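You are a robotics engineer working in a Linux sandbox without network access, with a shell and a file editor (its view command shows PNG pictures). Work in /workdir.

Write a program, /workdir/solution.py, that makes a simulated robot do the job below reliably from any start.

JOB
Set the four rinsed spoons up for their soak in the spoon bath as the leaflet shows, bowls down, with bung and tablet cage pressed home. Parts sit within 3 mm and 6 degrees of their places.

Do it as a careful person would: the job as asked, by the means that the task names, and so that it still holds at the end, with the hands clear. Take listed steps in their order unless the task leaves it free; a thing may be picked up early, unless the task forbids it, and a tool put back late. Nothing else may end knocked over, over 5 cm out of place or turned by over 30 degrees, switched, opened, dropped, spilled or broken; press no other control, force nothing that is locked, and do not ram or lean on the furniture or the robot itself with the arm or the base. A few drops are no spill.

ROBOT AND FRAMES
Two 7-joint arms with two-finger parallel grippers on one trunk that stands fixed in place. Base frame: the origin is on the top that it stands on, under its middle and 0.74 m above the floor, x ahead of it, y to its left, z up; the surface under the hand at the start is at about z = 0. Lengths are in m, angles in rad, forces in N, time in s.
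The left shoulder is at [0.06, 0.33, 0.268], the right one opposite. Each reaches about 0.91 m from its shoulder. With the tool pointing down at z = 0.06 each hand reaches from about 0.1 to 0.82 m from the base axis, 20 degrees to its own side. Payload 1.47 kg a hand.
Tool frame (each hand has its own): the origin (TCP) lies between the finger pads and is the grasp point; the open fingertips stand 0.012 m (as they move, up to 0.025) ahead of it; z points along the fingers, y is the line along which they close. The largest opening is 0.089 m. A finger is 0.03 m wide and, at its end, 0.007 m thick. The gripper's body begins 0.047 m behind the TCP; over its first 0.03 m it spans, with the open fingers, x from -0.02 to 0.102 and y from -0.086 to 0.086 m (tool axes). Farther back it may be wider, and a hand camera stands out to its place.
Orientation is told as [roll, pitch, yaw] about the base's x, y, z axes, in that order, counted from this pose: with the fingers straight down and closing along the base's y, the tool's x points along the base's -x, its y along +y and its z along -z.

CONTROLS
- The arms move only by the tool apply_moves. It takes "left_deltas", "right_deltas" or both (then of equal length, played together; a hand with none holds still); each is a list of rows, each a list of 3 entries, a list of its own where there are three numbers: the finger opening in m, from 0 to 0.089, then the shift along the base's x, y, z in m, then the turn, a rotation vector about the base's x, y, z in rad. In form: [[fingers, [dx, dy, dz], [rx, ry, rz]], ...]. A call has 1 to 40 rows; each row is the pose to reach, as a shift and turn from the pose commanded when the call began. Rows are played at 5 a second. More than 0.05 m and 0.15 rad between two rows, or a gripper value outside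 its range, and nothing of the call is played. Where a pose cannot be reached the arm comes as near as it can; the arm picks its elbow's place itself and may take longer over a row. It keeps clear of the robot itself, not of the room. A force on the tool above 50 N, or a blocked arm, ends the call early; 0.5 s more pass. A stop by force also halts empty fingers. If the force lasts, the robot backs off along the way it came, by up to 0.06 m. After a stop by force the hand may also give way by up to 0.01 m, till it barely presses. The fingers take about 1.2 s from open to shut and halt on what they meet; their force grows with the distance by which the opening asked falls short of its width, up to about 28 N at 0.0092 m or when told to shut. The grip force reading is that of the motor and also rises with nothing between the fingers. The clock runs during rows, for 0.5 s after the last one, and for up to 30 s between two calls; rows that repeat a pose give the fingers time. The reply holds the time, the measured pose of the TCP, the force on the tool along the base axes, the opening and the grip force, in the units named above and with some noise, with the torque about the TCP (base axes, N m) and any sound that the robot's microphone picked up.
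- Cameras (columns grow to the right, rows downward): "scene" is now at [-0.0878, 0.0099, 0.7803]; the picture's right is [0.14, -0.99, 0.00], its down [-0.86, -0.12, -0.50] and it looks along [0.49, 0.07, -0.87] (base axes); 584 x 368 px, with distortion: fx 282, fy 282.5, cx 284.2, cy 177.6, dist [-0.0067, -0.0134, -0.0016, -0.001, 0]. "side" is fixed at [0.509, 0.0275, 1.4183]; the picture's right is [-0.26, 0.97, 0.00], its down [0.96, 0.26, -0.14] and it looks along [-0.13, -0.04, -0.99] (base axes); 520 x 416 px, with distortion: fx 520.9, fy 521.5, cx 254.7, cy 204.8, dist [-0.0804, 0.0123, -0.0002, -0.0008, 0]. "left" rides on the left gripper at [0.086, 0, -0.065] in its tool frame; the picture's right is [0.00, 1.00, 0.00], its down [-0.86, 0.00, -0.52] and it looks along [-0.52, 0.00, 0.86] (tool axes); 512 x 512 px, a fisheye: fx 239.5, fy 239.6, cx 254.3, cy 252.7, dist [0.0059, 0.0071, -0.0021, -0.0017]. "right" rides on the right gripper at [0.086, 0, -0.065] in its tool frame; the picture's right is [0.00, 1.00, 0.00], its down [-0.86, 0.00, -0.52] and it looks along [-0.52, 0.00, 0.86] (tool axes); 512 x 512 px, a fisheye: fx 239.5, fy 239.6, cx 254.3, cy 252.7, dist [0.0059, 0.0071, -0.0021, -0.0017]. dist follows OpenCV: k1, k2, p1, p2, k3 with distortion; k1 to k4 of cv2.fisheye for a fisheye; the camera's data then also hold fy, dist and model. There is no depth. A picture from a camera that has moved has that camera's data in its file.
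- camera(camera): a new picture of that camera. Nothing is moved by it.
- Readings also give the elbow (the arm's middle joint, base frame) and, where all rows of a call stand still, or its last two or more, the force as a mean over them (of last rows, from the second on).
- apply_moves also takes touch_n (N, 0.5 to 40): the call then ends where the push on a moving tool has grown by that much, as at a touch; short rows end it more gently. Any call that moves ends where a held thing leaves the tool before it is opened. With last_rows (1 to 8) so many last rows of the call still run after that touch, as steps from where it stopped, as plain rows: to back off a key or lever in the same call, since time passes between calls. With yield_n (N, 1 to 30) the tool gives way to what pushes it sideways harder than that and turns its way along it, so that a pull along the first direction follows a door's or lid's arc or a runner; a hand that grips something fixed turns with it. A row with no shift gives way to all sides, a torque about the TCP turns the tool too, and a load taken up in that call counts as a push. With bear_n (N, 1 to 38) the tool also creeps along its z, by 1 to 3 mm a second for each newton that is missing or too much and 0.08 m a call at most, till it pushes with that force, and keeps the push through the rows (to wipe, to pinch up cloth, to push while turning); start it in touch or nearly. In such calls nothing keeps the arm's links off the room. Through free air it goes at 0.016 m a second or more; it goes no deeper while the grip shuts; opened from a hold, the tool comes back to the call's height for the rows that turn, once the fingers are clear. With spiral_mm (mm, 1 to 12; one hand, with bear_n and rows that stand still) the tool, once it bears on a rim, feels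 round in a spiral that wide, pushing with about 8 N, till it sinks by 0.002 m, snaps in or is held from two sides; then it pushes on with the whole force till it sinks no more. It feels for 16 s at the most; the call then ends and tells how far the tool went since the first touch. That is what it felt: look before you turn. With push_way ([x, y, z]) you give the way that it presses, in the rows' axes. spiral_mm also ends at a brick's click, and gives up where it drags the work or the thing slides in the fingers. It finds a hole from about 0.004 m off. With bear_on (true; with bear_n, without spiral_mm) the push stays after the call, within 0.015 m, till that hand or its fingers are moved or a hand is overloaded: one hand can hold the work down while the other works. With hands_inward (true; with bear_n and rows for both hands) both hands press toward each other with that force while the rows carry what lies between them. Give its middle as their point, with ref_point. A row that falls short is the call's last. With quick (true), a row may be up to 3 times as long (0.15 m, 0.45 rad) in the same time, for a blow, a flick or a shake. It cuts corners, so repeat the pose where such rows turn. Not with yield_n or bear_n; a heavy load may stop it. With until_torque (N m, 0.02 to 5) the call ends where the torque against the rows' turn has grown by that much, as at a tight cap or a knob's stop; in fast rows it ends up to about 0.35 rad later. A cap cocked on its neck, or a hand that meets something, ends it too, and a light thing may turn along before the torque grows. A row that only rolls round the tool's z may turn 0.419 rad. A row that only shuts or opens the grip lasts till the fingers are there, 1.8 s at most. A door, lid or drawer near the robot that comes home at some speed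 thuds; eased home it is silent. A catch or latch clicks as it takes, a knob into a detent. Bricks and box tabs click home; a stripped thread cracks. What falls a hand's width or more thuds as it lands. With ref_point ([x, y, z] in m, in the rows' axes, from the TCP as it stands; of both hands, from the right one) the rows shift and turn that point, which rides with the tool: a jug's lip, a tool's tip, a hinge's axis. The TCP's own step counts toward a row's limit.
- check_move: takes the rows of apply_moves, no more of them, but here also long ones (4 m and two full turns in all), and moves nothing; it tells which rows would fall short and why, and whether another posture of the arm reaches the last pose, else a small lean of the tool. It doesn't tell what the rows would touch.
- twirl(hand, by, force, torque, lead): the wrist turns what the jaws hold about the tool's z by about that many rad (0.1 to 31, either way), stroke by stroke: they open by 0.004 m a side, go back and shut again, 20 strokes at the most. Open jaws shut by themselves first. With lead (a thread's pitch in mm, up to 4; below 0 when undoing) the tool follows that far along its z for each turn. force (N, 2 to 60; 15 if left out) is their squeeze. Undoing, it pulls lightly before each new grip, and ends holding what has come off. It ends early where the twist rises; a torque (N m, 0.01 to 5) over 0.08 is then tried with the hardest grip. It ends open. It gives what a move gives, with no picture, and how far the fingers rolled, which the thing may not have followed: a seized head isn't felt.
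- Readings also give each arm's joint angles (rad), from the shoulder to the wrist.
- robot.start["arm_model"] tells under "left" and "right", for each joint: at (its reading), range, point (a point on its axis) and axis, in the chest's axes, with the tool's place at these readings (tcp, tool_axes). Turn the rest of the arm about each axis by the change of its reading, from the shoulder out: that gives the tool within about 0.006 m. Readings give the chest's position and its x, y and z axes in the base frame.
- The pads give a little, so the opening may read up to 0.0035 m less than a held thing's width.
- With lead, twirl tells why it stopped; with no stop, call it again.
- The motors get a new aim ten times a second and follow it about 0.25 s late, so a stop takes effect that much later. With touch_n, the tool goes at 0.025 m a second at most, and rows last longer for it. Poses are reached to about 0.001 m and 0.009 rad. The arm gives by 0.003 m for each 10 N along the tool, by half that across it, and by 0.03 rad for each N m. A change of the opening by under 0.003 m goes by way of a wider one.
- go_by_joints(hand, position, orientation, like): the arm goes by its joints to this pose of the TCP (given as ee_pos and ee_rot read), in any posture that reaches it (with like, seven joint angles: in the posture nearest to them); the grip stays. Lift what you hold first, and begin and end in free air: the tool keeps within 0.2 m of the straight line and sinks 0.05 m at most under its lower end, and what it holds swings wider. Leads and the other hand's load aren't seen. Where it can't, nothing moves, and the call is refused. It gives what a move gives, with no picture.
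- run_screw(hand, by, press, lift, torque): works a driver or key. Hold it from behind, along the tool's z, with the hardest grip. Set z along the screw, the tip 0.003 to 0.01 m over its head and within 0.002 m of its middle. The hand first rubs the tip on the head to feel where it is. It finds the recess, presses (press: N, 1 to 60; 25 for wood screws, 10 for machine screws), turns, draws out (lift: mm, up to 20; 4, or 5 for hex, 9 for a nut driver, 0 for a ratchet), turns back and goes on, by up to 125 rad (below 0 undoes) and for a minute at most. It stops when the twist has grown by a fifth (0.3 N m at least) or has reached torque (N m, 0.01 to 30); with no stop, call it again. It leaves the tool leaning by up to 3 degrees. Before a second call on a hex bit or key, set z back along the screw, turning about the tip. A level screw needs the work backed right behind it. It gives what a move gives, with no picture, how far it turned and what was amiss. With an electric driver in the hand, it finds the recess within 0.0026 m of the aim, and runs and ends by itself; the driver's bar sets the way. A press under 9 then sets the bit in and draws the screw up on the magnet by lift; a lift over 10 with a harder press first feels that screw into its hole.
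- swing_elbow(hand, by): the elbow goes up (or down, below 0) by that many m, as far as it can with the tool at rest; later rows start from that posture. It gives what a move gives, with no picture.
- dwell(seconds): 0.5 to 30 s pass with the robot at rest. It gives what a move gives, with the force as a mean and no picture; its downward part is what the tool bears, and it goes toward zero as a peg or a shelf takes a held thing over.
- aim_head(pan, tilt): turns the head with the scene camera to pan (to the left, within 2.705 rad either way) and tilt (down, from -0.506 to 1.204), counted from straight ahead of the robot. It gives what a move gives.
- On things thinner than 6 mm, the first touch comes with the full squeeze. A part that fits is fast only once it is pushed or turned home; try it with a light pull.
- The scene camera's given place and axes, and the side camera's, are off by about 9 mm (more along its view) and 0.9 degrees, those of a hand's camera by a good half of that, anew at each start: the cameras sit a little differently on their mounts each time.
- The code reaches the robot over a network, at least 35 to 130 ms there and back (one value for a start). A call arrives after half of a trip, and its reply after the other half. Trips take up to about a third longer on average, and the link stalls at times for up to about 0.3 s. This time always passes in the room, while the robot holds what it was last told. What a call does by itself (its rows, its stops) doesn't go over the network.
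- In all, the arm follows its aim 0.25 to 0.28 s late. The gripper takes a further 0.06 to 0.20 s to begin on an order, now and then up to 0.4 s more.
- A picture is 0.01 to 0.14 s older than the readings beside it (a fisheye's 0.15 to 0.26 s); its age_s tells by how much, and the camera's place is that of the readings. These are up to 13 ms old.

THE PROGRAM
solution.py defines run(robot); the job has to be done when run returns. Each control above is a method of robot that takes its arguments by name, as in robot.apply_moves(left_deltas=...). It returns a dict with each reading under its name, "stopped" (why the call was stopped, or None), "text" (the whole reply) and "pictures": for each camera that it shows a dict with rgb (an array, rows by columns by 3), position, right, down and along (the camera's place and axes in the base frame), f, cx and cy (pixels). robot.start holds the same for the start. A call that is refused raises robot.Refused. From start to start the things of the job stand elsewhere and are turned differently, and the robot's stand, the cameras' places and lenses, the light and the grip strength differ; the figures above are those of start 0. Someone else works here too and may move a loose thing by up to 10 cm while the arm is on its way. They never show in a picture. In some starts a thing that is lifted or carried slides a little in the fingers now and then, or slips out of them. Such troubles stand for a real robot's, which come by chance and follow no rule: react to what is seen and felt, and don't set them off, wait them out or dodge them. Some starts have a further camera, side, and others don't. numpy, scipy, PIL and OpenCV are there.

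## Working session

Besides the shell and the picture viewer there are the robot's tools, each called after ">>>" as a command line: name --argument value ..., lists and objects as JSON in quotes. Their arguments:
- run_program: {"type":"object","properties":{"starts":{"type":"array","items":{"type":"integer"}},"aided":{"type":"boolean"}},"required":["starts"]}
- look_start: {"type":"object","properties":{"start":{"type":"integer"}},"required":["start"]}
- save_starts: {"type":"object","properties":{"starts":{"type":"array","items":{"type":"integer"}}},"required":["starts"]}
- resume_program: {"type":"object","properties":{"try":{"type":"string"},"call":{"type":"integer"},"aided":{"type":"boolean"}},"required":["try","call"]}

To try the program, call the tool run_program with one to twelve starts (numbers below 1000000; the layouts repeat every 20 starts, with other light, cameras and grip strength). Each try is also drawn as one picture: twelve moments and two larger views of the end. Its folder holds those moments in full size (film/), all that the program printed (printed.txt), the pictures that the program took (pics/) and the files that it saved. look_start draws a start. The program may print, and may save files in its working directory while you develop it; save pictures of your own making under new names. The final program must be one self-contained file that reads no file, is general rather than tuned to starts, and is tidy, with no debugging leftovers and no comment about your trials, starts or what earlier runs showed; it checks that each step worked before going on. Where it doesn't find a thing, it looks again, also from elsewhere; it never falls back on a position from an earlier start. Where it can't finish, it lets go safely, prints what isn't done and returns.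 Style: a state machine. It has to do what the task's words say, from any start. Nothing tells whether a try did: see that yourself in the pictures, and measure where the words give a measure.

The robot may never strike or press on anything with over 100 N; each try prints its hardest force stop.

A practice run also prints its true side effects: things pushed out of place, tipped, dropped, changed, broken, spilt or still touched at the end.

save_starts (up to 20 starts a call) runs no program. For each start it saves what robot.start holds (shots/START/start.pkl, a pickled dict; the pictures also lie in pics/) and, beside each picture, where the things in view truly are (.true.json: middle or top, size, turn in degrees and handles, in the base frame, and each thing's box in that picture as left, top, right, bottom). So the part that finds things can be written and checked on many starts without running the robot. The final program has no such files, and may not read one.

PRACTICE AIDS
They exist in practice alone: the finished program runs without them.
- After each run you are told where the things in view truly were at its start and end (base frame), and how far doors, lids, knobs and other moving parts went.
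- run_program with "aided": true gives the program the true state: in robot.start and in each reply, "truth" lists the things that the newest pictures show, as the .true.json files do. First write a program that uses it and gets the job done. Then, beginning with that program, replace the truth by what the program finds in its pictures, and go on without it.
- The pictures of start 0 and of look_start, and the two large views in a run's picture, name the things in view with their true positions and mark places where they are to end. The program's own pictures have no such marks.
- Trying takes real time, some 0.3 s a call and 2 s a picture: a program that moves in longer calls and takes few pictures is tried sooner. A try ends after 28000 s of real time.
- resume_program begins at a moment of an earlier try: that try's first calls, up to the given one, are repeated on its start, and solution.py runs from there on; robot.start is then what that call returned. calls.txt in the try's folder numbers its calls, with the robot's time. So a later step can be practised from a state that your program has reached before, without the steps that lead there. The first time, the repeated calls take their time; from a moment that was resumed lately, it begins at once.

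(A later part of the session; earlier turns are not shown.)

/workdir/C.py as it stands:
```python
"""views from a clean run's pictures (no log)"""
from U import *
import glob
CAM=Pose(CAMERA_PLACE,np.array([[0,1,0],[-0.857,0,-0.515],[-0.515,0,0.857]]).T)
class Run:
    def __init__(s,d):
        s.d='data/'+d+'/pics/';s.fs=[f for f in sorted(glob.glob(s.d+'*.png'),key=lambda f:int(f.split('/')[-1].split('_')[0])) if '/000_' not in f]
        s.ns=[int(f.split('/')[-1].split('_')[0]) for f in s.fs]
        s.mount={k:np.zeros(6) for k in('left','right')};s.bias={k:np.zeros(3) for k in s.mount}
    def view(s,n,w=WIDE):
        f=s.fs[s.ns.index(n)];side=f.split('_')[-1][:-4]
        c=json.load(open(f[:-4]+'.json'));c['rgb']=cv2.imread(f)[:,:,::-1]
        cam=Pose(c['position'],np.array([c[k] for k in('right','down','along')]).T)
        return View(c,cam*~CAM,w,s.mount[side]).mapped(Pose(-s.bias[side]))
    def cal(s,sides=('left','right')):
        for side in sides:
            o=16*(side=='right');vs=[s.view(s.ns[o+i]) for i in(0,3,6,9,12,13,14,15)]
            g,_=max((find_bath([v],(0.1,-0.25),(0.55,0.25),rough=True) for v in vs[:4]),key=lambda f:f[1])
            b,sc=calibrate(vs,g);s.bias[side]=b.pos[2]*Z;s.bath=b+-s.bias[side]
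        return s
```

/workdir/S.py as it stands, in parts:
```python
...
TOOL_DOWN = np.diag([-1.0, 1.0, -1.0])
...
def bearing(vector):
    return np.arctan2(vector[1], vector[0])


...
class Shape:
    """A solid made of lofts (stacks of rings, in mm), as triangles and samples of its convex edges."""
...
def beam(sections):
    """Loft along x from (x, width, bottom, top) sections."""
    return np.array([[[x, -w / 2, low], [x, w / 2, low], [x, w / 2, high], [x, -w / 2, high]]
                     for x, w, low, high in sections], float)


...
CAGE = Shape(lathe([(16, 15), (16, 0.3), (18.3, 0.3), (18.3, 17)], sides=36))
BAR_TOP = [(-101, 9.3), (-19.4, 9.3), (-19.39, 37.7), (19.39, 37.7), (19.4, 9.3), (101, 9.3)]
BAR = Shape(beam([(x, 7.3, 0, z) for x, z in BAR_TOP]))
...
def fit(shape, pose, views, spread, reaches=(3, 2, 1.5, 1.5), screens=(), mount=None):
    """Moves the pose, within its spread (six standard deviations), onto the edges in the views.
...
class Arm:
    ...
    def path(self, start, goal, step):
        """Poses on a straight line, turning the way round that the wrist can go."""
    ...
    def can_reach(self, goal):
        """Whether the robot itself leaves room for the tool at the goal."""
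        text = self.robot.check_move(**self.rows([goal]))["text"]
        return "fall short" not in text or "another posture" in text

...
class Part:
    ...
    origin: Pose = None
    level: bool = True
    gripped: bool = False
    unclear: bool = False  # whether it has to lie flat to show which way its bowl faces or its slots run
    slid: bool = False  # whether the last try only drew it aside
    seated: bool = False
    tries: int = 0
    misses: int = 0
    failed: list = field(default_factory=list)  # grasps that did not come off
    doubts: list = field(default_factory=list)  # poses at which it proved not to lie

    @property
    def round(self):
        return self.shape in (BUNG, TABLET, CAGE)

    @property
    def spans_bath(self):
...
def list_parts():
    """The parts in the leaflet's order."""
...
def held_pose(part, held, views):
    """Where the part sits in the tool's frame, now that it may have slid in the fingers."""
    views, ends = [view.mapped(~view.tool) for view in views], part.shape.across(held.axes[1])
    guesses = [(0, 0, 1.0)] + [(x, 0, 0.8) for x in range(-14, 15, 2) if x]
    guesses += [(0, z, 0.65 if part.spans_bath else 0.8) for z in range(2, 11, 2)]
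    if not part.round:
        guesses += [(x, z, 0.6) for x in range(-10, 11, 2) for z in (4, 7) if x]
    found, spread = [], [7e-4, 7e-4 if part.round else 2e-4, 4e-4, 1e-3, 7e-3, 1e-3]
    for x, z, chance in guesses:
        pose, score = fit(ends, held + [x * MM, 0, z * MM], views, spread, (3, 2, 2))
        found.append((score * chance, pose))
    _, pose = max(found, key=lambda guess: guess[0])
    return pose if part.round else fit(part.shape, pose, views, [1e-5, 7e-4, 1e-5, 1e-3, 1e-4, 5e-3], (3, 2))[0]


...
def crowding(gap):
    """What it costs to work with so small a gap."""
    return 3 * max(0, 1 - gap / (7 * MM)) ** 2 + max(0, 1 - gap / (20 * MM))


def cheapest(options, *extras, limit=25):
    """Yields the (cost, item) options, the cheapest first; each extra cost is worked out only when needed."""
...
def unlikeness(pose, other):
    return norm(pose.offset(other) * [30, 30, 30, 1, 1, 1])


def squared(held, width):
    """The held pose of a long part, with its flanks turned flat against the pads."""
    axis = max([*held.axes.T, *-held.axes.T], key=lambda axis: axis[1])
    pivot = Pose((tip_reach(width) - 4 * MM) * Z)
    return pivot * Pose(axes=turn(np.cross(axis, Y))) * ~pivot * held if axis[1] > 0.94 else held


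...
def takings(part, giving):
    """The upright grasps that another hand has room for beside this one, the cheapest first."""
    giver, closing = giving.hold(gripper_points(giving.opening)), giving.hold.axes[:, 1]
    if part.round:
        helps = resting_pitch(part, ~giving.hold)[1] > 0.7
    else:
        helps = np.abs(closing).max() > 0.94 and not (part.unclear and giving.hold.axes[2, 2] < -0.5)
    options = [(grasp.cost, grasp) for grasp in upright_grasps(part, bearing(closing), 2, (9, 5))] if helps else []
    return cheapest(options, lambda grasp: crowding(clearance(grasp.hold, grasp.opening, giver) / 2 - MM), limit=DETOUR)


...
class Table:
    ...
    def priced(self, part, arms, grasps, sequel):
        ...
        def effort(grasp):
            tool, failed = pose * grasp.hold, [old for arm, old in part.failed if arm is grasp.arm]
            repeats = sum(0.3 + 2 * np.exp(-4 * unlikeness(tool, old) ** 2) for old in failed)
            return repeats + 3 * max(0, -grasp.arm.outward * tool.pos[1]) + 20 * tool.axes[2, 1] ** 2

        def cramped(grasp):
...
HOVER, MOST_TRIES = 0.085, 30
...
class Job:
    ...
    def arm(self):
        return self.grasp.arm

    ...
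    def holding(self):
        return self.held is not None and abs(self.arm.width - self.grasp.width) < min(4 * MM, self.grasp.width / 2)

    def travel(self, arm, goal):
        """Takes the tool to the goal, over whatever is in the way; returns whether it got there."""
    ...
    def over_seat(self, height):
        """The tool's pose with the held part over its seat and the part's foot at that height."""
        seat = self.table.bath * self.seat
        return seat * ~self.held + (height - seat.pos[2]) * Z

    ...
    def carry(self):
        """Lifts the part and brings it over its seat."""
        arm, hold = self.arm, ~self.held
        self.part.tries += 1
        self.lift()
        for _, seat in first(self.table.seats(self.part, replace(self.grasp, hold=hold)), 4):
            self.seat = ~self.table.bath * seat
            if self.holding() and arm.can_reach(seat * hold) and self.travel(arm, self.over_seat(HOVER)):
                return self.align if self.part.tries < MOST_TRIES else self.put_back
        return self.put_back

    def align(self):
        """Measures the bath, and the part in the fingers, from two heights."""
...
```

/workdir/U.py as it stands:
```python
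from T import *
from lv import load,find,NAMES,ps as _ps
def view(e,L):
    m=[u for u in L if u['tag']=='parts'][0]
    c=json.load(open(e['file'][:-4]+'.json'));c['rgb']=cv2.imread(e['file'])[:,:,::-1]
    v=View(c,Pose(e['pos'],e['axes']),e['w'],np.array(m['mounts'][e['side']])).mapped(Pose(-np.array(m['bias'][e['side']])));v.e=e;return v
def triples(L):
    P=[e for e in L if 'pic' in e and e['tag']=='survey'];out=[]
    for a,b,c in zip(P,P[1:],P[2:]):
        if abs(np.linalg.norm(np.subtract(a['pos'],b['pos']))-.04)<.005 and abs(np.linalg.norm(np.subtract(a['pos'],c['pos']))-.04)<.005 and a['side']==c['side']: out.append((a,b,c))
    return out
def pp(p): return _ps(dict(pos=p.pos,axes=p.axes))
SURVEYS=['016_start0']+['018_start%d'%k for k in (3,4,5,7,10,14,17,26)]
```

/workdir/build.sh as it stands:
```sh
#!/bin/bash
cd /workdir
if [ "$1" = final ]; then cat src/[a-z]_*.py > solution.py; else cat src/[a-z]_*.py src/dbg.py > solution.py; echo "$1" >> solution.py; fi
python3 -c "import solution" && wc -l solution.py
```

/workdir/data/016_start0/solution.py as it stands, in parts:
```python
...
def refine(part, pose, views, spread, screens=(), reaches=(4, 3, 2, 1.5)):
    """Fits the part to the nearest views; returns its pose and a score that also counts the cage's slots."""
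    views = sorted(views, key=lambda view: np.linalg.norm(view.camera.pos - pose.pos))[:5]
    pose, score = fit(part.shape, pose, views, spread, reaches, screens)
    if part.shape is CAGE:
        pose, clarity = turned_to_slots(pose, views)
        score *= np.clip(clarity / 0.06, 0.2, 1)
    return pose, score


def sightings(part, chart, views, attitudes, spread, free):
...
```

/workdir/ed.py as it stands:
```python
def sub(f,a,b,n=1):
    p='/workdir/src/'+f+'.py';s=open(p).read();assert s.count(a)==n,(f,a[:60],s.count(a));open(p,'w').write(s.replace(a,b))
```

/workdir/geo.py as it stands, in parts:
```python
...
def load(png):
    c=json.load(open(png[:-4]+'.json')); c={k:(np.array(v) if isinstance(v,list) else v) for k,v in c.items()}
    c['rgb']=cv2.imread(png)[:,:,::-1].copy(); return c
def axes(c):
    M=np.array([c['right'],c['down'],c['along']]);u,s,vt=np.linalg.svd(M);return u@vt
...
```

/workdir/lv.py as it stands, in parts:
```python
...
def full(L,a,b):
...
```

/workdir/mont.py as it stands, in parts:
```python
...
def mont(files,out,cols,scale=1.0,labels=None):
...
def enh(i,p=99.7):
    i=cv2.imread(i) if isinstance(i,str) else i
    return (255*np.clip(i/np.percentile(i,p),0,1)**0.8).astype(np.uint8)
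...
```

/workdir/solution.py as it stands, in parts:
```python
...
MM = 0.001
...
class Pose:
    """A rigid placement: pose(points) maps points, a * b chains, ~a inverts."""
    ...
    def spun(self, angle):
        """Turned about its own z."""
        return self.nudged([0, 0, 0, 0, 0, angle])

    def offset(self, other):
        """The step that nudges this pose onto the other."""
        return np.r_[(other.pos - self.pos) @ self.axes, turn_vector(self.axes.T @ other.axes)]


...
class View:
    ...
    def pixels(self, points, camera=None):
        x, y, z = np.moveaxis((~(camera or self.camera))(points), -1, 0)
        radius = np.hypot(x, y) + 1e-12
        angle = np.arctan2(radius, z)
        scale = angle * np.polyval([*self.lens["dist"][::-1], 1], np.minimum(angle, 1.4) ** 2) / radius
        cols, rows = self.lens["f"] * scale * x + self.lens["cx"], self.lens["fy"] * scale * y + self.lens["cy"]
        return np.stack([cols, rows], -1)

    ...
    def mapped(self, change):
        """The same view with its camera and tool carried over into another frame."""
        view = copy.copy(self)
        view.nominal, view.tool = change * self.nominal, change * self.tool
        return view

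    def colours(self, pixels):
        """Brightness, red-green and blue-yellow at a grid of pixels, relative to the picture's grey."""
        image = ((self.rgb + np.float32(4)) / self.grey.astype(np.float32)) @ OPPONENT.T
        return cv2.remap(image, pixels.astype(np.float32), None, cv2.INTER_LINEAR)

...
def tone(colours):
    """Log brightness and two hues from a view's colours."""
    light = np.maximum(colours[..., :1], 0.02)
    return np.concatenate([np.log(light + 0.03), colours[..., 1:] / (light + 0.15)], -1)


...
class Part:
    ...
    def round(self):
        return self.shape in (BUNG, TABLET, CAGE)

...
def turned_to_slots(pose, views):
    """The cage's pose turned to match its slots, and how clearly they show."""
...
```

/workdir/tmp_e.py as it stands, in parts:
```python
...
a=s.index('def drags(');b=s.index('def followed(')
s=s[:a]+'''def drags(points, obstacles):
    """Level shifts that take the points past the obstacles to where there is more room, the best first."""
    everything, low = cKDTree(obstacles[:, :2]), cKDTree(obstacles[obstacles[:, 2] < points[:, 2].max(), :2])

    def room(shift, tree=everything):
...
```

```bash
cd /workdir; cp solution_034.py solution.py; cat W.py | head -20; cat > t_inhand.py <<'E'
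from W import *
from C import Run
def slots2(pose,views):
    grid=np.array([[[x,y,17] for x in np.arange(-6,6)*1.625+0.81] for y in range(-6,7,3)])*MM
    yaws=np.arange(-90,90,1.5);poses=[pose.spun(y) for y in np.radians(yaws)]
    pts=np.array([p(grid) for p in poses]).reshape(-1,12,3);w=1j**np.arange(12)/6
    c=np.mean([abs((tone(v.colours(v.pixels(pts)))[...,0]@w).reshape(len(poses),-1).mean(1)) for v in views],0)
    return yaws[c.argmax()],c.max().round(2)
def slots1(pose,views):
    p,c=turned_to_slots(pose,views);return round((np.degrees(pose.offset(p)[5])+90)%180-90,1),round(c,2)
for d in sorted(glob.glob('data/02[5-9]*')+glob.glob('data/03[0-3]*')):
    try: L=load(d)
    except Exception: continue
    P=[]
    for e in L:
        if 'pic' in e: P.append(e)
        if e['tag']=='held_pose' and e['part']=='tablet cage':
            v=view(P[-1],L);v=v.mapped(~v.tool);h=Pose(**e['best'])
            print(d[5:],P[-1]['n'],(h.pos*1000).round(1),slots1(h,[v]),slots2(h,[v]))
E
python3 t_inhand.py
```

```text
from U import *
from fake import Fake
def world(d,n=None):
    """Job with the table as it was at the last find/inspect/reach state up to call n"""
    dd=find(d);L=load(dd);m=[u for u in L if u['tag']=='parts'][0]
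    j=Job(Fake('data/012_start4',int(d.split('start')[1])%20));T=j.table
    z=np.load(dd+'/clutter.npz');T.clutter=z['clutter'].astype(float);T.fixtures=z['fixtures'].astype(float);T.bath=Pose(**m['bath'])
    for p in T.parts:
        q=m['poses'][p.name];p.origin=p.pose=q and Pose(**q)
    T.overview=[view(t[0],L) for t in triples(L)]
    S=[e for e in L if e['tag']=='state' and 'poses' in e and n is not None and e['n']<=n]
    if S:
        e=S[-1];T.bath=Pose(**e['bath'])
        for p in T.parts:
            q=e['poses'][p.name];p.pose=q and Pose(**q);p.seated=p.name in e['seated']
            if p.name==e['name']: j.part=p;p.level=e['level']
    return j,T,L
025_start36 358 [-0.7  0.  27.2] (np.float64(-1.5), np.float64(0.2)) (np.float64(-4.5), np.float64(0.13))
025_start42 201 [-0.1 -0.1 29. ] (np.float64(7.5), np.float64(0.14)) (np.float64(1.5), np.float64(0.09))
025_start46 193 [ 0.3  0.2 28.3] (np.float64(0.0), np.float64(0.25)) (np.float64(6.0), np.float64(0.14))
025_start60 254 [-0.  -0.6 27.9] (np.float64(1.5), np.float64(0.21)) (np.float64(0.0), np.float64(0.16))
025_start61 194 [-0.5  0.3 28.2] (np.float64(-1.5), np.float64(0.57)) (np.float64(0.0), np.float64(0.32))
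025_start63 227 [-0.4 -0.4 28.1] (np.float64(0.0), np.float64(0.21)) (np.float64(-1.5), np.float64(0.18))
026_start64 196 [ 0.3 -0.4 27.8] (np.float64(-3.0), np.float64(0.67)) (np.float64(-1.5), np.float64(0.39))
026_start65 190 [-7.9  0.4 27.7] (np.float64(0.0), np.float64(0.15)) (np.float64(0.0), np.float64(0.11))
026_start68 194 [-0.8  0.2 28.8] (np.float64(-3.0), np.float64(0.13)) (np.float64(-3.0), np.float64(0.09))
026_start69 191 [-0.9  0.7 28.4] (np.float64(3.0), np.float64(0.28)) (np.float64(4.5), np.float64(0.16))
026_start70 205 [-0.8 -0.1 28.2] (np.float64(-1.5), np.float64(0.2)) (np.float64(-1.5), np.float64(0.21))
026_start71 190 [-0.1  0.3 28.2] (np.float64(0.0), np.float64(0.63)) (np.float64(-3.0), np.float64(0.35))
026_start72 198 [ 0.4 -0.8 28.2] (np.float64(0.0), np.float64(0.62)) (np.float64(0.0), np.float64(0.36))
026_start73 191 [ 0.1  0.1 28.5] (np.float64(-1.5), np.float64(0.19)) (np.float64(-1.5), np.float64(0.18))
026_start74 192 [-0.2 -0.2 27.7] (np.float64(3.0), np.float64(0.39)) (np.float64(3.0), np.float64(0.22))
026_start75 199 [-1.1 -0.6 28.5] (np.float64(-1.5), np.float64(0.18)) (np.float64(0.0), np.float64(0.12))
026_start77 984 [-0.3 -0.9 28.6] (np.float64(0.0), np.float64(0.19)) (np.float64(1.5), np.float64(0.12))
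030_start78 245 [ 0.4  0.1 27.9] (np.float64(0.0), np.float64(0.57)) (np.float64(-1.5), np.float64(0.32))
030_start79 387 [ 0.5 -0.5 28.8] (np.float64(-3.0), np.float64(0.27)) (np.float64(1.5), np.float64(0.15))
030_start80 516 [-0.6 -0.4 27.5] (np.float64(-3.0), np.float64(0.11)) (np.float64(-75.0), np.float64(0.12))
030_start82 436 [-0.6 -1.  28.1] (np.float64(6.0), np.float64(0.15)) (np.float64(1.5), np.float64(0.09))
030_start85 841 [-0.5 -0.4 28.3] (np.float64(0.0), np.float64(0.14)) (np.float64(1.5), np.float64(0.09))
030_start87 227 [ 0.9 -0.5 34.5] (np.float64(10.5), np.float64(0.21)) (np.float64(9.0), np.float64(0.14))
030_start93 392 [ 0.2 -0.5 28. ] (np.float64(4.5), np.float64(0.13)) (np.float64(1.5), np.float64(0.17))
030_start97 258 [-2.  -0.4 28.1] (np.float64(-3.0), np.float64(0.75)) (np.float64(0.0), np.float64(0.41))Traceback (most recent call last):
  File "/workdir/t_inhand.py", line 18, in <module>
    v=view(P[-1],L);v=v.mapped(~v.tool);h=Pose(**e['best'])
  File "/workdir/U.py", line 5, in view
    c=json.load(open(e['file'][:-4]+'.json'));c['rgb']=cv2.imread(e['file'])[:,:,::-1]
                     ~~~~~~~~~^^^^^
TypeError: 'NoneType' object is not subscriptable
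```

```bash
cd /workdir; cat > t_inhand.py <<'E'
from W import *
from C import Run
import pickle,os
from mont import *
if not os.path.exists('inhand.pkl'):
  out=[]
  for d in sorted(glob.glob('data/02[5-9]*')+glob.glob('data/03[0-3]*')):
    try: L=load(d)
    except Exception: continue
    P=[];pend=None
    for e in L:
        if 'pic' in e: P.append(e)
        if e['tag']=='held_pose' and e['part']=='tablet cage' and P[-1]['file']:
            v=view(P[-1],L);t=[u for u in P[-1]['truth'] if u['name']=='tablet cage'];h=Pose(**e['best'])
            tr=None
            if t: tr=(t[0]['yaw']-np.degrees(bearing((v.tool*h).axes[:,0]))+90)%180-90
            out.append((d[9:],v.mapped(~v.tool),h,tr))
  for d,n,tr,yaw in(('035_start166',226,-7,0),('035_start178',300,-10,np.pi/2)):
    r=Run(d).cal(('left',));v=r.view(n,0.036);v2=v.mapped(~v.tool);p=list_parts()[2]
    h=held_pose(p,Pose([0,0,.028],TOOL_DOWN).spun(yaw),[v]);out.append((d[9:],v2,h,tr))
  pickle.dump(out,open('inhand.pkl','wb'))
D=pickle.load(open('inhand.pkl','rb'))
if __name__=='__main__':
  g=np.dstack([*np.mgrid[-20:20:0.2,-20:20:0.2][::-1],np.full((200,200),17)])*MM
  ims=[enh(cv2.remap(np.ascontiguousarray(v.rgb[:,:,::-1]),v.pixels(h(g)).astype(np.float32),None,1)) for _,v,h,_ in D]
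  mont(ims,'pics/a.png',9,1,[f'{n[5:]} {"" if t is None else round(t)}' for n,_,_,t in D])
E
python3 t_inhand.py
```

```text
(no output)
```

View /workdir/pics/a.png

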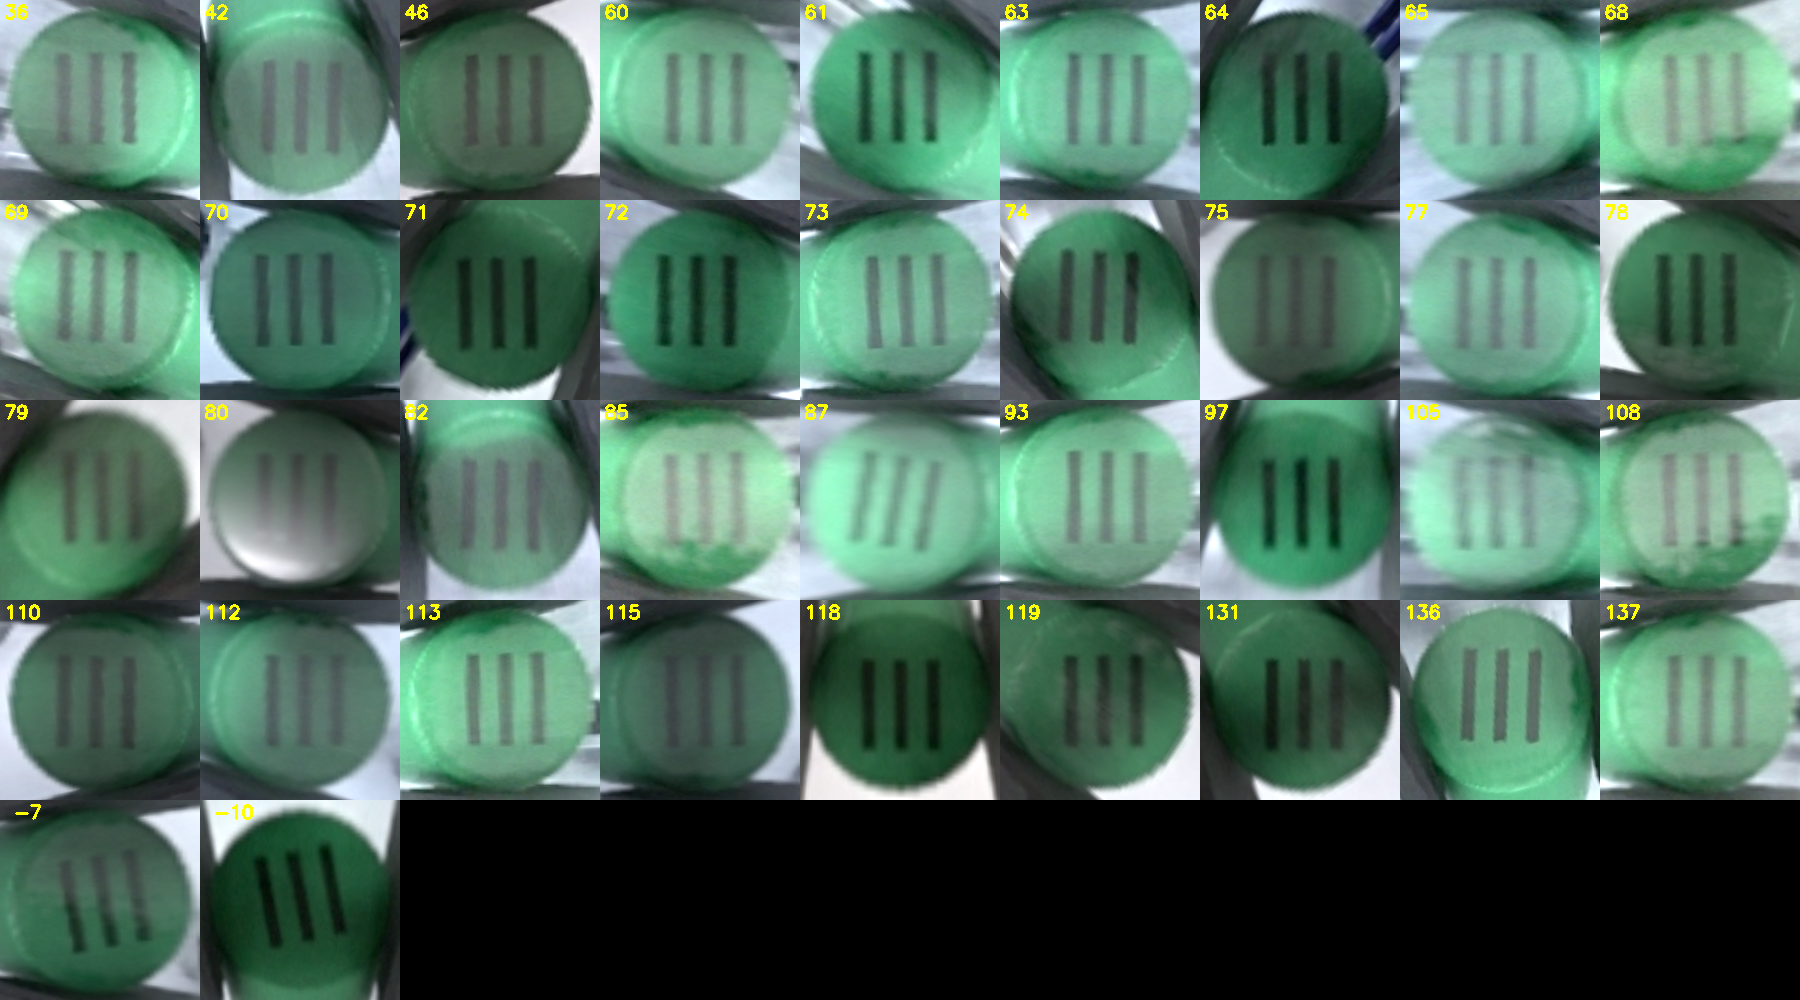

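```bash
cd /workdir; cat > t_inhand2.py <<'E'
from t_inhand import *
SLOTS=Shape(*(beam([(x+side,18,16.9,17) for side in(-1.35,1.35)]) for x in(-6.5,0,6.5)),spacing=1.5*MM)
print(len(SLOTS.points))
for n,v,h,t in D:
    o=[]
    for dy in (0,0.25,-0.2):
        p,c=turned_to_slots(h.spun(dy)+np.array([dy*4*MM,0,0]),[v])
        q,s=fit(SLOTS,p,[v],[MM,MM,1e-5,1e-4,1e-4,0.2],(3,2,1.5,1.5))
        o.append(f'{(np.degrees(h.offset(q)[5])+90)%180-90:6.1f} s{s:.2f} c{c:.2f}')
    print(n,t,*o,((q.pos-h.pos)*1000).round(1))
E
python3 t_inhand2.py
```

```text
168
start36 None   -0.5 s0.49 c0.20   50.0 s0.07 c0.03   -0.5 s0.49 c0.23 [-0.9  0.1 -0. ]
start42 None    1.3 s0.53 c0.14    1.3 s0.52 c0.14    1.3 s0.53 c0.13 [-1.2  0.1  0. ]
start46 None   -0.1 s0.45 c0.25   16.8 s0.11 c0.04   -0.1 s0.45 c0.28 [-0.8  0.1  0. ]
start60 None    0.2 s0.49 c0.21  -36.0 s0.06 c0.04    0.2 s0.49 c0.30 [-0.9 -0.5 -0. ]
start61 None   -0.3 s0.62 c0.57   -0.2 s0.61 c0.19   -0.3 s0.62 c0.63 [-0.8  0.3 -0. ]
start63 None    1.3 s0.47 c0.21  -34.7 s0.07 c0.04    1.3 s0.47 c0.33 [-1.1 -0.2 -0. ]
start64 None   -0.7 s0.65 c0.67   -0.7 s0.64 c0.62   -0.7 s0.65 c0.64 [-0.4 -0.  -0. ]
start65 None    0.5 s0.36 c0.15   35.4 s0.06 c0.03    0.5 s0.37 c0.21 [-0.9  0.5  0. ]
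start68 None   -2.0 s0.37 c0.13   14.4 s0.15 c0.03   -2.0 s0.38 c0.18 [-0.9  0.1  0. ]
start69 None    2.2 s0.49 c0.28    2.2 s0.49 c0.06    2.2 s0.49 c0.31 [-0.8  0.5 -0. ]
start70 None   -1.6 s0.49 c0.20   34.8 s0.05 c0.09   -1.6 s0.50 c0.39 [-1.2 -0.  -0. ]
start71 None   -1.4 s0.67 c0.63   -1.5 s0.67 c0.44   -1.5 s0.67 c0.67 [-0.8  0.3 -0. ]
start72 None    0.4 s0.55 c0.62  -81.7 s0.05 c0.09    0.3 s0.55 c0.74 [-0.7 -0.2 -0. ]
start73 None   -2.0 s0.44 c0.19   33.1 s0.07 c0.07   -2.0 s0.44 c0.31 [-1.1  0.2 -0. ]
start74 None    2.2 s0.64 c0.39    2.2 s0.63 c0.33    2.2 s0.65 c0.40 [-0.7 -0.1  0. ]
start75 None    0.9 s0.36 c0.18   36.3 s0.12 c0.04    0.9 s0.40 c0.24 [-1.  -0.1 -0. ]
start77 None    0.6 s0.48 c0.19  -38.2 s0.06 c0.03    0.6 s0.47 c0.25 [-0.7 -0.8  0. ]
start78 None   -0.5 s0.55 c0.57   33.8 s0.05 c0.09   -0.5 s0.57 c0.66 [-0.8 -0.2 -0. ]
start79 None   -1.4 s0.52 c0.27   -1.4 s0.52 c0.16   -1.3 s0.53 c0.27 [-0.7 -0.2  0. ]
start80 None    0.9 s0.21 c0.11  -18.1 s0.03 c0.05    1.1 s0.22 c0.13 [-0.8  0.1 -0. ]
start82 None    1.2 s0.53 c0.15    1.2 s0.29 c0.14    1.2 s0.53 c0.15 [-0.9  0.  -0. ]
start85 None   -1.5 s0.30 c0.14  -35.9 s0.05 c0.03   -1.6 s0.36 c0.18 [-0.8 -0.6  0. ]
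start87 None   10.0 s0.38 c0.21  -29.4 s0.13 c0.04   10.0 s0.38 c0.31 [-0.7 -0.2 -0. ]
start93 None    0.7 s0.44 c0.13  -34.6 s0.05 c0.06    0.7 s0.44 c0.30 [-1.3 -0.5  0. ]
start97 None   -0.9 s0.63 c0.75   -0.8 s0.64 c0.75   -0.9 s0.64 c0.74 [-0.6 -0.3 -0. ]
start105 None   -1.8 s0.33 c0.11   27.8 s0.17 c0.04   -1.9 s0.37 c0.20 [-0.6 -0.6 -0. ]
start108 None   -1.4 s0.31 c0.19   -1.4 s0.32 c0.06   -1.5 s0.32 c0.20 [-0.4 -0.  -0. ]
start110 None    1.0 s0.44 c0.21   38.8 s0.08 c0.04    1.0 s0.43 c0.27 [-0.9 -0.1 -0. ]
start112 None    0.0 s0.42 c0.16   51.8 s0.06 c0.03    0.0 s0.42 c0.22 [-0.9 -0.1  0. ]
start113 None   -0.7 s0.47 c0.19  -37.5 s0.04 c0.07   -0.7 s0.48 c0.31 [-1.1 -0.1 -0. ]
start115 None   -1.0 s0.39 c0.17  -37.4 s0.03 c0.04   -1.0 s0.39 c0.24 [-0.9  0.3 -0. ]
start118 None   -0.5 s0.66 c0.66   -0.6 s0.65 c0.65   -0.6 s0.66 c0.68 [-0.9 -0.1  0. ]
start119 None   -0.1 s0.58 c0.38   15.3 s0.14 c0.10   -0.0 s0.58 c0.43 [-0.6 -0.3  0. ]
start131 None    0.4 s0.63 c0.45    0.4 s0.62 c0.20    0.4 s0.64 c0.50 [-1.1 -0.2 -0. ]
start136 None    2.0 s0.66 c0.31    2.0 s0.67 c0.32    2.0 s0.67 c0.30 [-0.8  0.3  0. ]
start137 None    0.9 s0.40 c0.12  -37.7 s0.04 c0.05    0.9 s0.40 c0.26 [-1.2  0.2 -0. ]
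166 -7  -10.0 s0.38 c0.36  -25.8 s0.12 c0.11  -10.0 s0.40 c0.40 [-0.8 -0.  -0. ]
178 -10  -11.0 s0.64 c0.70  -11.0 s0.64 c0.69  -11.0 s0.64 c0.71 [-0.9  0.1 -0. ]
```

```bash
cd /workdir; cat > t_inhand2.py <<'E'
from t_inhand import *
SLOTS=Shape(*(beam([(x+side,18,17.5,17.6) for side in(-1.35,1.35)]) for x in(-6.5,0,6.5)),spacing=1.5*MM)
for n,v,h,t in D:
    o=[]
    for dy in (0,0.3,-0.25):
        p=h.spun(dy)+np.array([dy*4*MM,0,0])
        q,s=max((fit(SLOTS,p.spun(y),[v],[MM,MM,1e-5,1e-4,1e-4,0.2],(4,3,2,1.5)) for y in np.arange(-3,4)*0.12),key=lambda f:f[1])
        o.append(f'{(np.degrees(h.offset(q)[5])+90)%180-90:6.1f} s{s:.2f}')
    print(n,t,*o,((q.pos-h.pos)*1000).round(1))
E
python3 t_inhand2.py
```

```text
start36 None   -0.4 s0.51   -0.5 s0.52   -0.4 s0.51 [-0.2  0.2  0. ]
start42 None    1.2 s0.55    1.4 s0.53    1.2 s0.55 [-0.6  0.2  0. ]
start46 None   -0.1 s0.44   -0.0 s0.44   -0.0 s0.45 [-0.2  0.1  0. ]
start60 None    0.4 s0.50    0.3 s0.50    0.2 s0.50 [-0.2 -0.5  0. ]
start61 None   -0.2 s0.62   -0.2 s0.61   -0.2 s0.62 [-0.2  0.3 -0. ]
start63 None    1.2 s0.52    1.3 s0.49    1.2 s0.52 [-0.5 -0.2  0. ]
start64 None   -0.6 s0.65   -0.6 s0.66   -0.7 s0.65 [ 0.3 -0.1 -0. ]
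start65 None    0.4 s0.40    0.5 s0.37    0.6 s0.37 [-0.1  0.4 -0. ]
start68 None   -1.9 s0.41   -2.0 s0.40   -1.9 s0.41 [-0.2  0.  -0. ]
start69 None    2.1 s0.50    2.3 s0.49    2.2 s0.50 [-0.1  0.5 -0. ]
start70 None   -1.5 s0.52   -1.6 s0.50   -1.6 s0.50 [-0.5  0.   0. ]
start71 None   -1.4 s0.68   -1.4 s0.68   -1.5 s0.67 [-0.2  0.2 -0. ]
start72 None    0.3 s0.55    0.3 s0.56    0.3 s0.55 [ 0.  -0.2 -0. ]
start73 None   -2.1 s0.51   -2.1 s0.48   -2.1 s0.50 [-0.5  0.2  0. ]
start74 None    2.2 s0.66    2.2 s0.65    2.2 s0.66 [-0.2 -0.  -0. ]
start75 None    1.0 s0.41    1.0 s0.41    1.0 s0.40 [-0.3 -0.1  0. ]
start77 None    0.5 s0.48    0.5 s0.48    0.5 s0.48 [-0.  -0.7 -0. ]
start78 None   -0.6 s0.59   -0.4 s0.58   -0.5 s0.59 [-0.1 -0.2  0. ]
start79 None   -1.4 s0.53   -1.4 s0.52   -1.3 s0.54 [-0.1 -0.3  0. ]
start80 None    1.4 s0.30    1.0 s0.24    1.3 s0.24 [-0.2  0.1 -0. ]
start82 None    1.2 s0.54    1.3 s0.53    1.1 s0.52 [-0.3  0.   0. ]
start85 None   -1.7 s0.36   -1.6 s0.36   -1.6 s0.35 [-0.2 -0.4 -0. ]
start87 None    9.9 s0.44   10.0 s0.39   -4.9 s0.22 [-1.1 -0.   0. ]
start93 None    0.6 s0.48    0.7 s0.51    0.6 s0.49 [-0.5 -0.6 -0. ]
start97 None   -0.9 s0.63   -0.9 s0.62   -0.9 s0.63 [ 0.  -0.3 -0. ]
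start105 None   -2.1 s0.37   -1.8 s0.36   13.1 s0.16 [-1.1 -0.3  0. ]
start108 None   -1.3 s0.36   -1.3 s0.37   -1.5 s0.35 [ 0.2 -0.  -0. ]
start110 None    0.9 s0.46    1.1 s0.48    1.0 s0.44 [-0.3 -0.2  0. ]
start112 None   -0.0 s0.42   -0.1 s0.42   -0.1 s0.42 [-0.2 -0.1 -0. ]
start113 None   -0.7 s0.51   -0.7 s0.53   -0.7 s0.51 [-0.5 -0.1  0. ]
start115 None   -1.1 s0.40   -1.1 s0.39   -1.1 s0.39 [-0.3  0.2  0. ]
start118 None   -0.6 s0.66   -0.6 s0.65   -0.6 s0.66 [-0.3 -0.1 -0. ]
start119 None   -0.0 s0.59   -0.1 s0.59   -0.1 s0.60 [-0.  -0.3 -0. ]
start131 None    0.4 s0.63    0.4 s0.62    0.3 s0.63 [-0.5 -0.2 -0. ]
start136 None    2.0 s0.68    2.1 s0.67    2.0 s0.68 [-0.3  0.4  0. ]
start137 None    0.8 s0.44  -14.6 s0.16    0.8 s0.45 [-0.6  0.2  0. ]
166 -7   -9.9 s0.43   -9.9 s0.43   -9.9 s0.43 [-0.1  0.  -0. ]
178 -10  -11.0 s0.64  -11.0 s0.65  -11.1 s0.64 [-0.2 -0.   0. ]
```

```bash
cd /workdir; cat > tmp_a.py <<'E'
from ed import sub
sub('a_geometry','''BAR_TOP = ''','''SLOTS = Shape(*(beam([(x + side, 18, 17.5, 17.6) for side in (-1.35, 1.35)]) for x in (-6.5, 0, 6.5)), spacing=1.5 * MM)
BAR_TOP = ''')
sub('e_parts','''    return pose if part.round else fit(part.shape, pose, views, [1e-5''','''    if part.shape is CAGE:
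        fits = [fit(SLOTS, pose.spun(yaw), views[-1:], [MM, MM, 1e-5, 1e-4, 1e-4, 0.2], (4, 3, 2, 1.5))
                for yaw in np.arange(-3, 4) * 0.12]
        slots, score = max(fits, key=lambda guess: guess[1])
        return Pose(pose.pos, slots.axes) if score > 0.2 else pose
    return pose if part.round else fit(part.shape, pose, views, [1e-5''')
sub('e_parts','now that it may have slid in the fingers','now that it may have slid or turned in the fingers')
sub('e_parts','# grasps that did not come off','# arms and poses of the tool that did not come off')
sub('f_plan','''def squared(held''','''def repetition(part, arm, tool):
    """What it costs for the arm to try a pose like those that did not come off."""
    return sum(0.15 + 2 * np.exp(-4 * unlikeness(tool, old) ** 2) for other, old in part.failed if other is arm)


def squared(held''')
sub('g_table','''            tool, failed = pose * grasp.hold, [old for arm, old in part.failed if arm is grasp.arm]
            repeats = sum(0.3 + 2 * np.exp(-4 * unlikeness(tool, old) ** 2) for old in failed)
            return repeats + 3 * max(0, -grasp.arm.outward * tool.pos[1]) + 20 * tool.axes[2, 1] ** 2
''','''            arm, tool = grasp.arm, pose * grasp.hold
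            return repetition(part, arm, tool) + 3 * max(0, -arm.outward * tool.pos[1]) + 20 * tool.axes[2, 1] ** 2
''')
sub('g_table','''        return cheapest(options,
                        lambda seat: crowding(''','''        return cheapest(options, lambda seat: 2 * repetition(part, arm, seat * hold),
                        lambda seat: crowding(''')
sub('h_job','''            if self.holding() and arm.can_reach(seat * hold) and self.travel(arm, self.over_seat(HOVER)):
                return self.align if self.part.tries < MOST_TRIES else self.put_back
        return self.put_back''','''            if self.holding() and arm.can_reach(seat * hold) and self.travel(arm, self.over_seat(HOVER)):
                return self.align if self.part.tries < MOST_TRIES else self.put_back
            if self.holding():
                self.part.failed.append((arm, seat * hold))
        return self.put_back''')
E
python3 tmp_a.py; ./build.sh; awk 'length>120' src/[a-z]_*.py
```

```text
1968 solution.py
```

>>> run_program --starts '[165,166,178]'

```text
start 165: the program ran to its end; ended at 661 s after 514 calls; force stops 0; side effects: none; picture: runs/038_start165/film.png
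truly, at the start (base frame, m): spoon bath middle [0.2, 0.051, 0.026], turned -88.0 degrees; sterilising tablet middle [0.343, 0.131, 0.007], turned -109.0 degrees; blue comb middle [0.178, 0.191, 0.017], turned -2.0 degrees; white comb middle [0.234, 0.275, 0.021], turned 0.0 degrees; steel weight bar middle [0.234, 0.32, 0.023], turned 0.0 degrees; white dosing spoon middle [0.234, -0.158, 0.034], turned 0.0 degrees; brown dosing spoon middle [0.234, -0.268, 0.034], turned 0.0 degrees; brown dosing spoon middle [0.234, -0.102, 0.034], turned 0.0 degrees; red dosing spoon middle [0.234, -0.213, 0.034], turned 0.0 degrees; drain bung middle [0.36, 0.032, 0.008], turned 145.0 degrees; tablet cage middle [0.311, 0.412, 0.009], turned -111.0 degrees; spoon soak leaflet middle [0.57, 0.001, 0.133], turned -88.0 degrees; handle board middle [0.349, 0.485, 0.089], turned 0.0 degrees; short divider middle [0.349, 0.525, 0.037], turned 0.0 degrees; short divider middle [0.349, 0.565, 0.037], turned 0.0 degrees; green bottle cap middle [0.186, 0.43, 0.008], turned 90.0 degrees
truly, at the end (base frame, m): spoon bath middle [0.2, 0.051, 0.026], turned -87.0 degrees; sterilising tablet middle [0.182, 0.097, 0.013], turned -38.0 degrees; blue comb middle [0.234, 0.053, 0.023], turned -87.0 degrees; white comb middle [0.134, 0.047, 0.023], turned 93.0 degrees; steel weight bar middle [0.183, 0.051, 0.05], turned -87.0 degrees; white dosing spoon middle [0.198, 0.121, 0.036], turned 3.0 degrees; brown dosing spoon middle [0.2, 0.073, 0.036], turned 3.0 degrees; brown dosing spoon middle [0.202, 0.028, 0.036], turned 3.0 degrees; red dosing spoon middle [0.203, -0.02, 0.036], turned 3.0 degrees; drain bung middle [0.211, 0.001, 0.015], turned -123.0 degrees; tablet cage middle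 [0.182, 0.098, 0.015], turned -87.0 degrees; handle board middle [0.349, 0.485, 0.089], turned 0.0 degrees; gift box leaflet middle [0.463, -0.54, 0.133], turned -90.0 degrees; short divider middle [0.349, 0.525, 0.037], turned 0.0 degrees; short divider middle [0.349, 0.565, 0.037], turned 0.0 degrees; red gift box lid flap middle [0.301, -0.52, 0.002], turned to 0.0 degrees (shut 90.0, open 0.0)
truly, parts that move: red gift box lid flap turns from 90 (shut) to 0 (open) degrees: 0 at the start, 0 to 0 on the way, 0 at the end; red gift box lid turns from 90 (shut) to 0 (open) degrees: -0 at the start, -0 to -0 on the way, -0 at the end; red gift box left lid wing turns from 90 (shut) to 0 (open) degrees: 0 at the start, 0 to 0 on the way, 0 at the end; red gift box back wall turns from 90 (shut) to 0 (open) degrees: -0 at the start, -0 to -0 on the way, -0 at the end; red gift box left back ear turns from 90 (shut) to 0 (open) degrees: 0 at the start, 0 to 0 on the way, 0 at the end; red gift box left side turns from 90 (shut) to 0 (open) degrees: 0 at the start, 0 to 0 on the way, 0 at the end; red gift box right lid wing turns from 90 (shut) to 0 (open) degrees: 0 at the start, 0 to 0 on the way, 0 at the end
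Done: all parts are in the bath.

start 166: the program ran to its end; ended at 823 s after 631 calls; force stops 0; side effects: none; picture: runs/038_start166/film.png
truly, at the start (base frame, m): spoon bath middle [0.218, 0.032, 0.026], turned 104.0 degrees; sterilising tablet middle [0.411, -0.054, 0.007], turned -41.0 degrees; blue comb middle [0.284, 0.18, 0.021], turned 0.0 degrees; white comb middle [0.284, 0.225, 0.021], turned 0.0 degrees; steel weight bar middle [0.285, 0.318, 0.019], turned 13.0 degrees; white dosing spoon middle [0.284, -0.208, 0.034], turned 0.0 degrees; brown dosing spoon middle [0.284, -0.318, 0.034], turned 0.0 degrees; brown dosing spoon middle [0.284, -0.152, 0.034], turned 0.0 degrees; red dosing spoon middle [0.284, -0.263, 0.034], turned 0.0 degrees; drain bung middle [0.466, -0.338, 0.008], turned -68.0 degrees; tablet cage middle [0.479, 0.32, 0.009], turned -35.0 degrees; handle board middle [0.399, 0.435, 0.089], turned 0.0 degrees; spoon soak leaflet middle [0.606, -0.094, 0.133], turned -92.0 degrees; short divider middle [0.399, 0.475, 0.037], turned 0.0 degrees; green bottle cap middle [0.236, 0.38, 0.008], turned 90.0 degrees; short divider middle [0.399, 0.515, 0.037], turned 0.0 degrees
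truly, at the end (base frame, m): spoon bath middle [0.218, 0.033, 0.026], turned 104.0 degrees; sterilising tablet middle [0.246, -0.01, 0.013], turned -72.0 degrees; blue comb middle [0.185, 0.024, 0.023], turned 105.0 degrees; white comb middle [0.282, 0.049, 0.023], turned -76.0 degrees; steel weight bar middle [0.234, 0.036, 0.05], turned -76.0 degrees; white dosing spoon middle [0.235, -0.035, 0.036], turned -166.0 degrees; brown dosing spoon middle [0.211, 0.054, 0.036], turned -165.0 degrees; brown dosing spoon middle [0.224, 0.01, 0.036], turned -166.0 degrees; red dosing spoon middle [0.201, 0.101, 0.036], turned -165.0 degrees; drain bung middle [0.197, 0.079, 0.015], turned -76.0 degrees; tablet cage middle [0.246, -0.01, 0.015], turned -76.0 degrees; handle board middle [0.399, 0.435, 0.089], turned 0.0 degrees; short divider middle [0.399, 0.515, 0.037], turned 0.0 degrees; short divider middle [0.399, 0.475, 0.037], turned 0.0 degrees; yellow bottle cap middle [0.236, 0.52, 0.008], turned 90.0 degrees; gift box leaflet middle [0.513, -0.59, 0.133], turned -90.0 degrees
truly, parts that move: red gift box left lid wing turns from 90 (shut) to 0 (open) degrees: 0 at the start, 0 to 0 on the way, 0 at the end; red gift box lid turns from 90 (shut) to 0 (open) degrees: -0 at the start, -0 to -0 on the way, -0 at the end; red gift box lid flap turns from 90 (shut) to 0 (open) degrees: 0 at the start, 0 to 0 on the way, 0 at the end; red gift box left back ear turns from 90 (shut) to 0 (open) degrees: 0 at the start, 0 to 0 on the way, 0 at the end; red gift box left side turns from 90 (shut) to 0 (open) degrees: 0 at the start, 0 to 0 on the way, 0 at the end
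Done: all parts are in the bath.

start 178: the program ran to its end; ended at 3703 s after 2440 calls; force stops 0; side effects: none; picture: runs/038_start178/film.png
truly, at the start (base frame, m): spoon bath middle [0.22, 0.006, 0.026], turned 98.0 degrees; sterilising tablet middle [0.413, -0.056, 0.007], turned 113.0 degrees; blue comb middle [0.284, 0.18, 0.021], turned 0.0 degrees; white comb middle [0.284, 0.225, 0.021], turned 0.0 degrees; steel weight bar middle [0.353, 0.303, 0.019], turned -21.0 degrees; white dosing spoon middle [0.284, -0.207, 0.034], turned 0.0 degrees; brown dosing spoon middle [0.284, -0.317, 0.034], turned 0.0 degrees; brown dosing spoon middle [0.284, -0.152, 0.034], turned 0.0 degrees; red dosing spoon middle [0.284, -0.262, 0.034], turned 0.0 degrees; drain bung middle [0.456, -0.265, 0.008], turned 17.0 degrees; tablet cage middle [0.428, 0.14, 0.009], turned 1.0 degrees; spoon soak leaflet middle [0.602, 0.058, 0.133], turned -94.0 degrees; handle board middle [0.399, 0.435, 0.089], turned 0.0 degrees; short divider middle [0.399, 0.475, 0.037], turned 0.0 degrees; green bottle cap middle [0.236, 0.38, 0.008], turned 90.0 degrees; red gift box left lid wing middle [0.27, -0.455, 0.002], turned to 0.0 degrees (shut 90.0, open 0.0)
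truly, at the end (base frame, m): spoon bath middle [0.22, 0.007, 0.026], turned 97.0 degrees; sterilising tablet middle [0.242, -0.038, 0.013], turned 119.0 degrees; blue comb middle [0.186, 0.002, 0.023], turned -83.0 degrees; white comb middle [0.285, 0.015, 0.023], turned -83.0 degrees; steel weight bar middle [0.236, 0.01, 0.05], turned -83.0 degrees; white dosing spoon middle [0.229, -0.063, 0.036], turned -173.0 degrees; brown dosing spoon middle [0.218, 0.03, 0.036], turned -173.0 degrees; brown dosing spoon middle [0.221, -0.017, 0.036], turned -171.0 degrees; red dosing spoon middle [0.212, 0.078, 0.036], turned -173.0 degrees; drain bung middle [0.205, 0.056, 0.015], turned 43.0 degrees; tablet cage middle [0.242, -0.038, 0.015], turned -83.0 degrees; handle board middle [0.399, 0.435, 0.089], turned 0.0 degrees; short divider middle [0.399, 0.515, 0.037], turned 0.0 degrees; short divider middle [0.399, 0.475, 0.037], turned 0.0 degrees; yellow bottle cap middle [0.236, 0.52, 0.008], turned 90.0 degrees; gift box leaflet middle [0.513, -0.59, 0.133], turned -90.0 degrees
truly, parts that move: red gift box left lid wing turns from 90 (shut) to 0 (open) degrees: 0 at the start, 0 to 0 on the way, 0 at the end; red gift box lid turns from 90 (shut) to 0 (open) degrees: -0 at the start, -0 to -0 on the way, -0 at the end; red gift box lid flap turns from 90 (shut) to 0 (open) degrees: 0 at the start, 0 to 0 on the way, 0 at the end; red gift box left back ear turns from 90 (shut) to 0 (open) degrees: 0 at the start, 0 to 0 on the way, 0 at the end; red gift box left side turns from 90 (shut) to 0 (open) degrees: 0 at the start, 0 to 0 on the way, 0 at the end; red gift box back wall turns from 90 (shut) to 0 (open) degrees: -0 at the start, -0 to -0 on the way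, -0 at the end
The second brown spoon slipped out of the fingers.
The white spoon slipped out of the fingers.
The white spoon slipped out of the fingers.
The first brown spoon slipped out of the fingers.
The second brown spoon slipped out of the fingers.
The second brown spoon slipped out of the fingers.
The second brown spoon slipped out of the fingers.
The red spoon slipped out of the fingers.
Done: all parts are in the bath.
```

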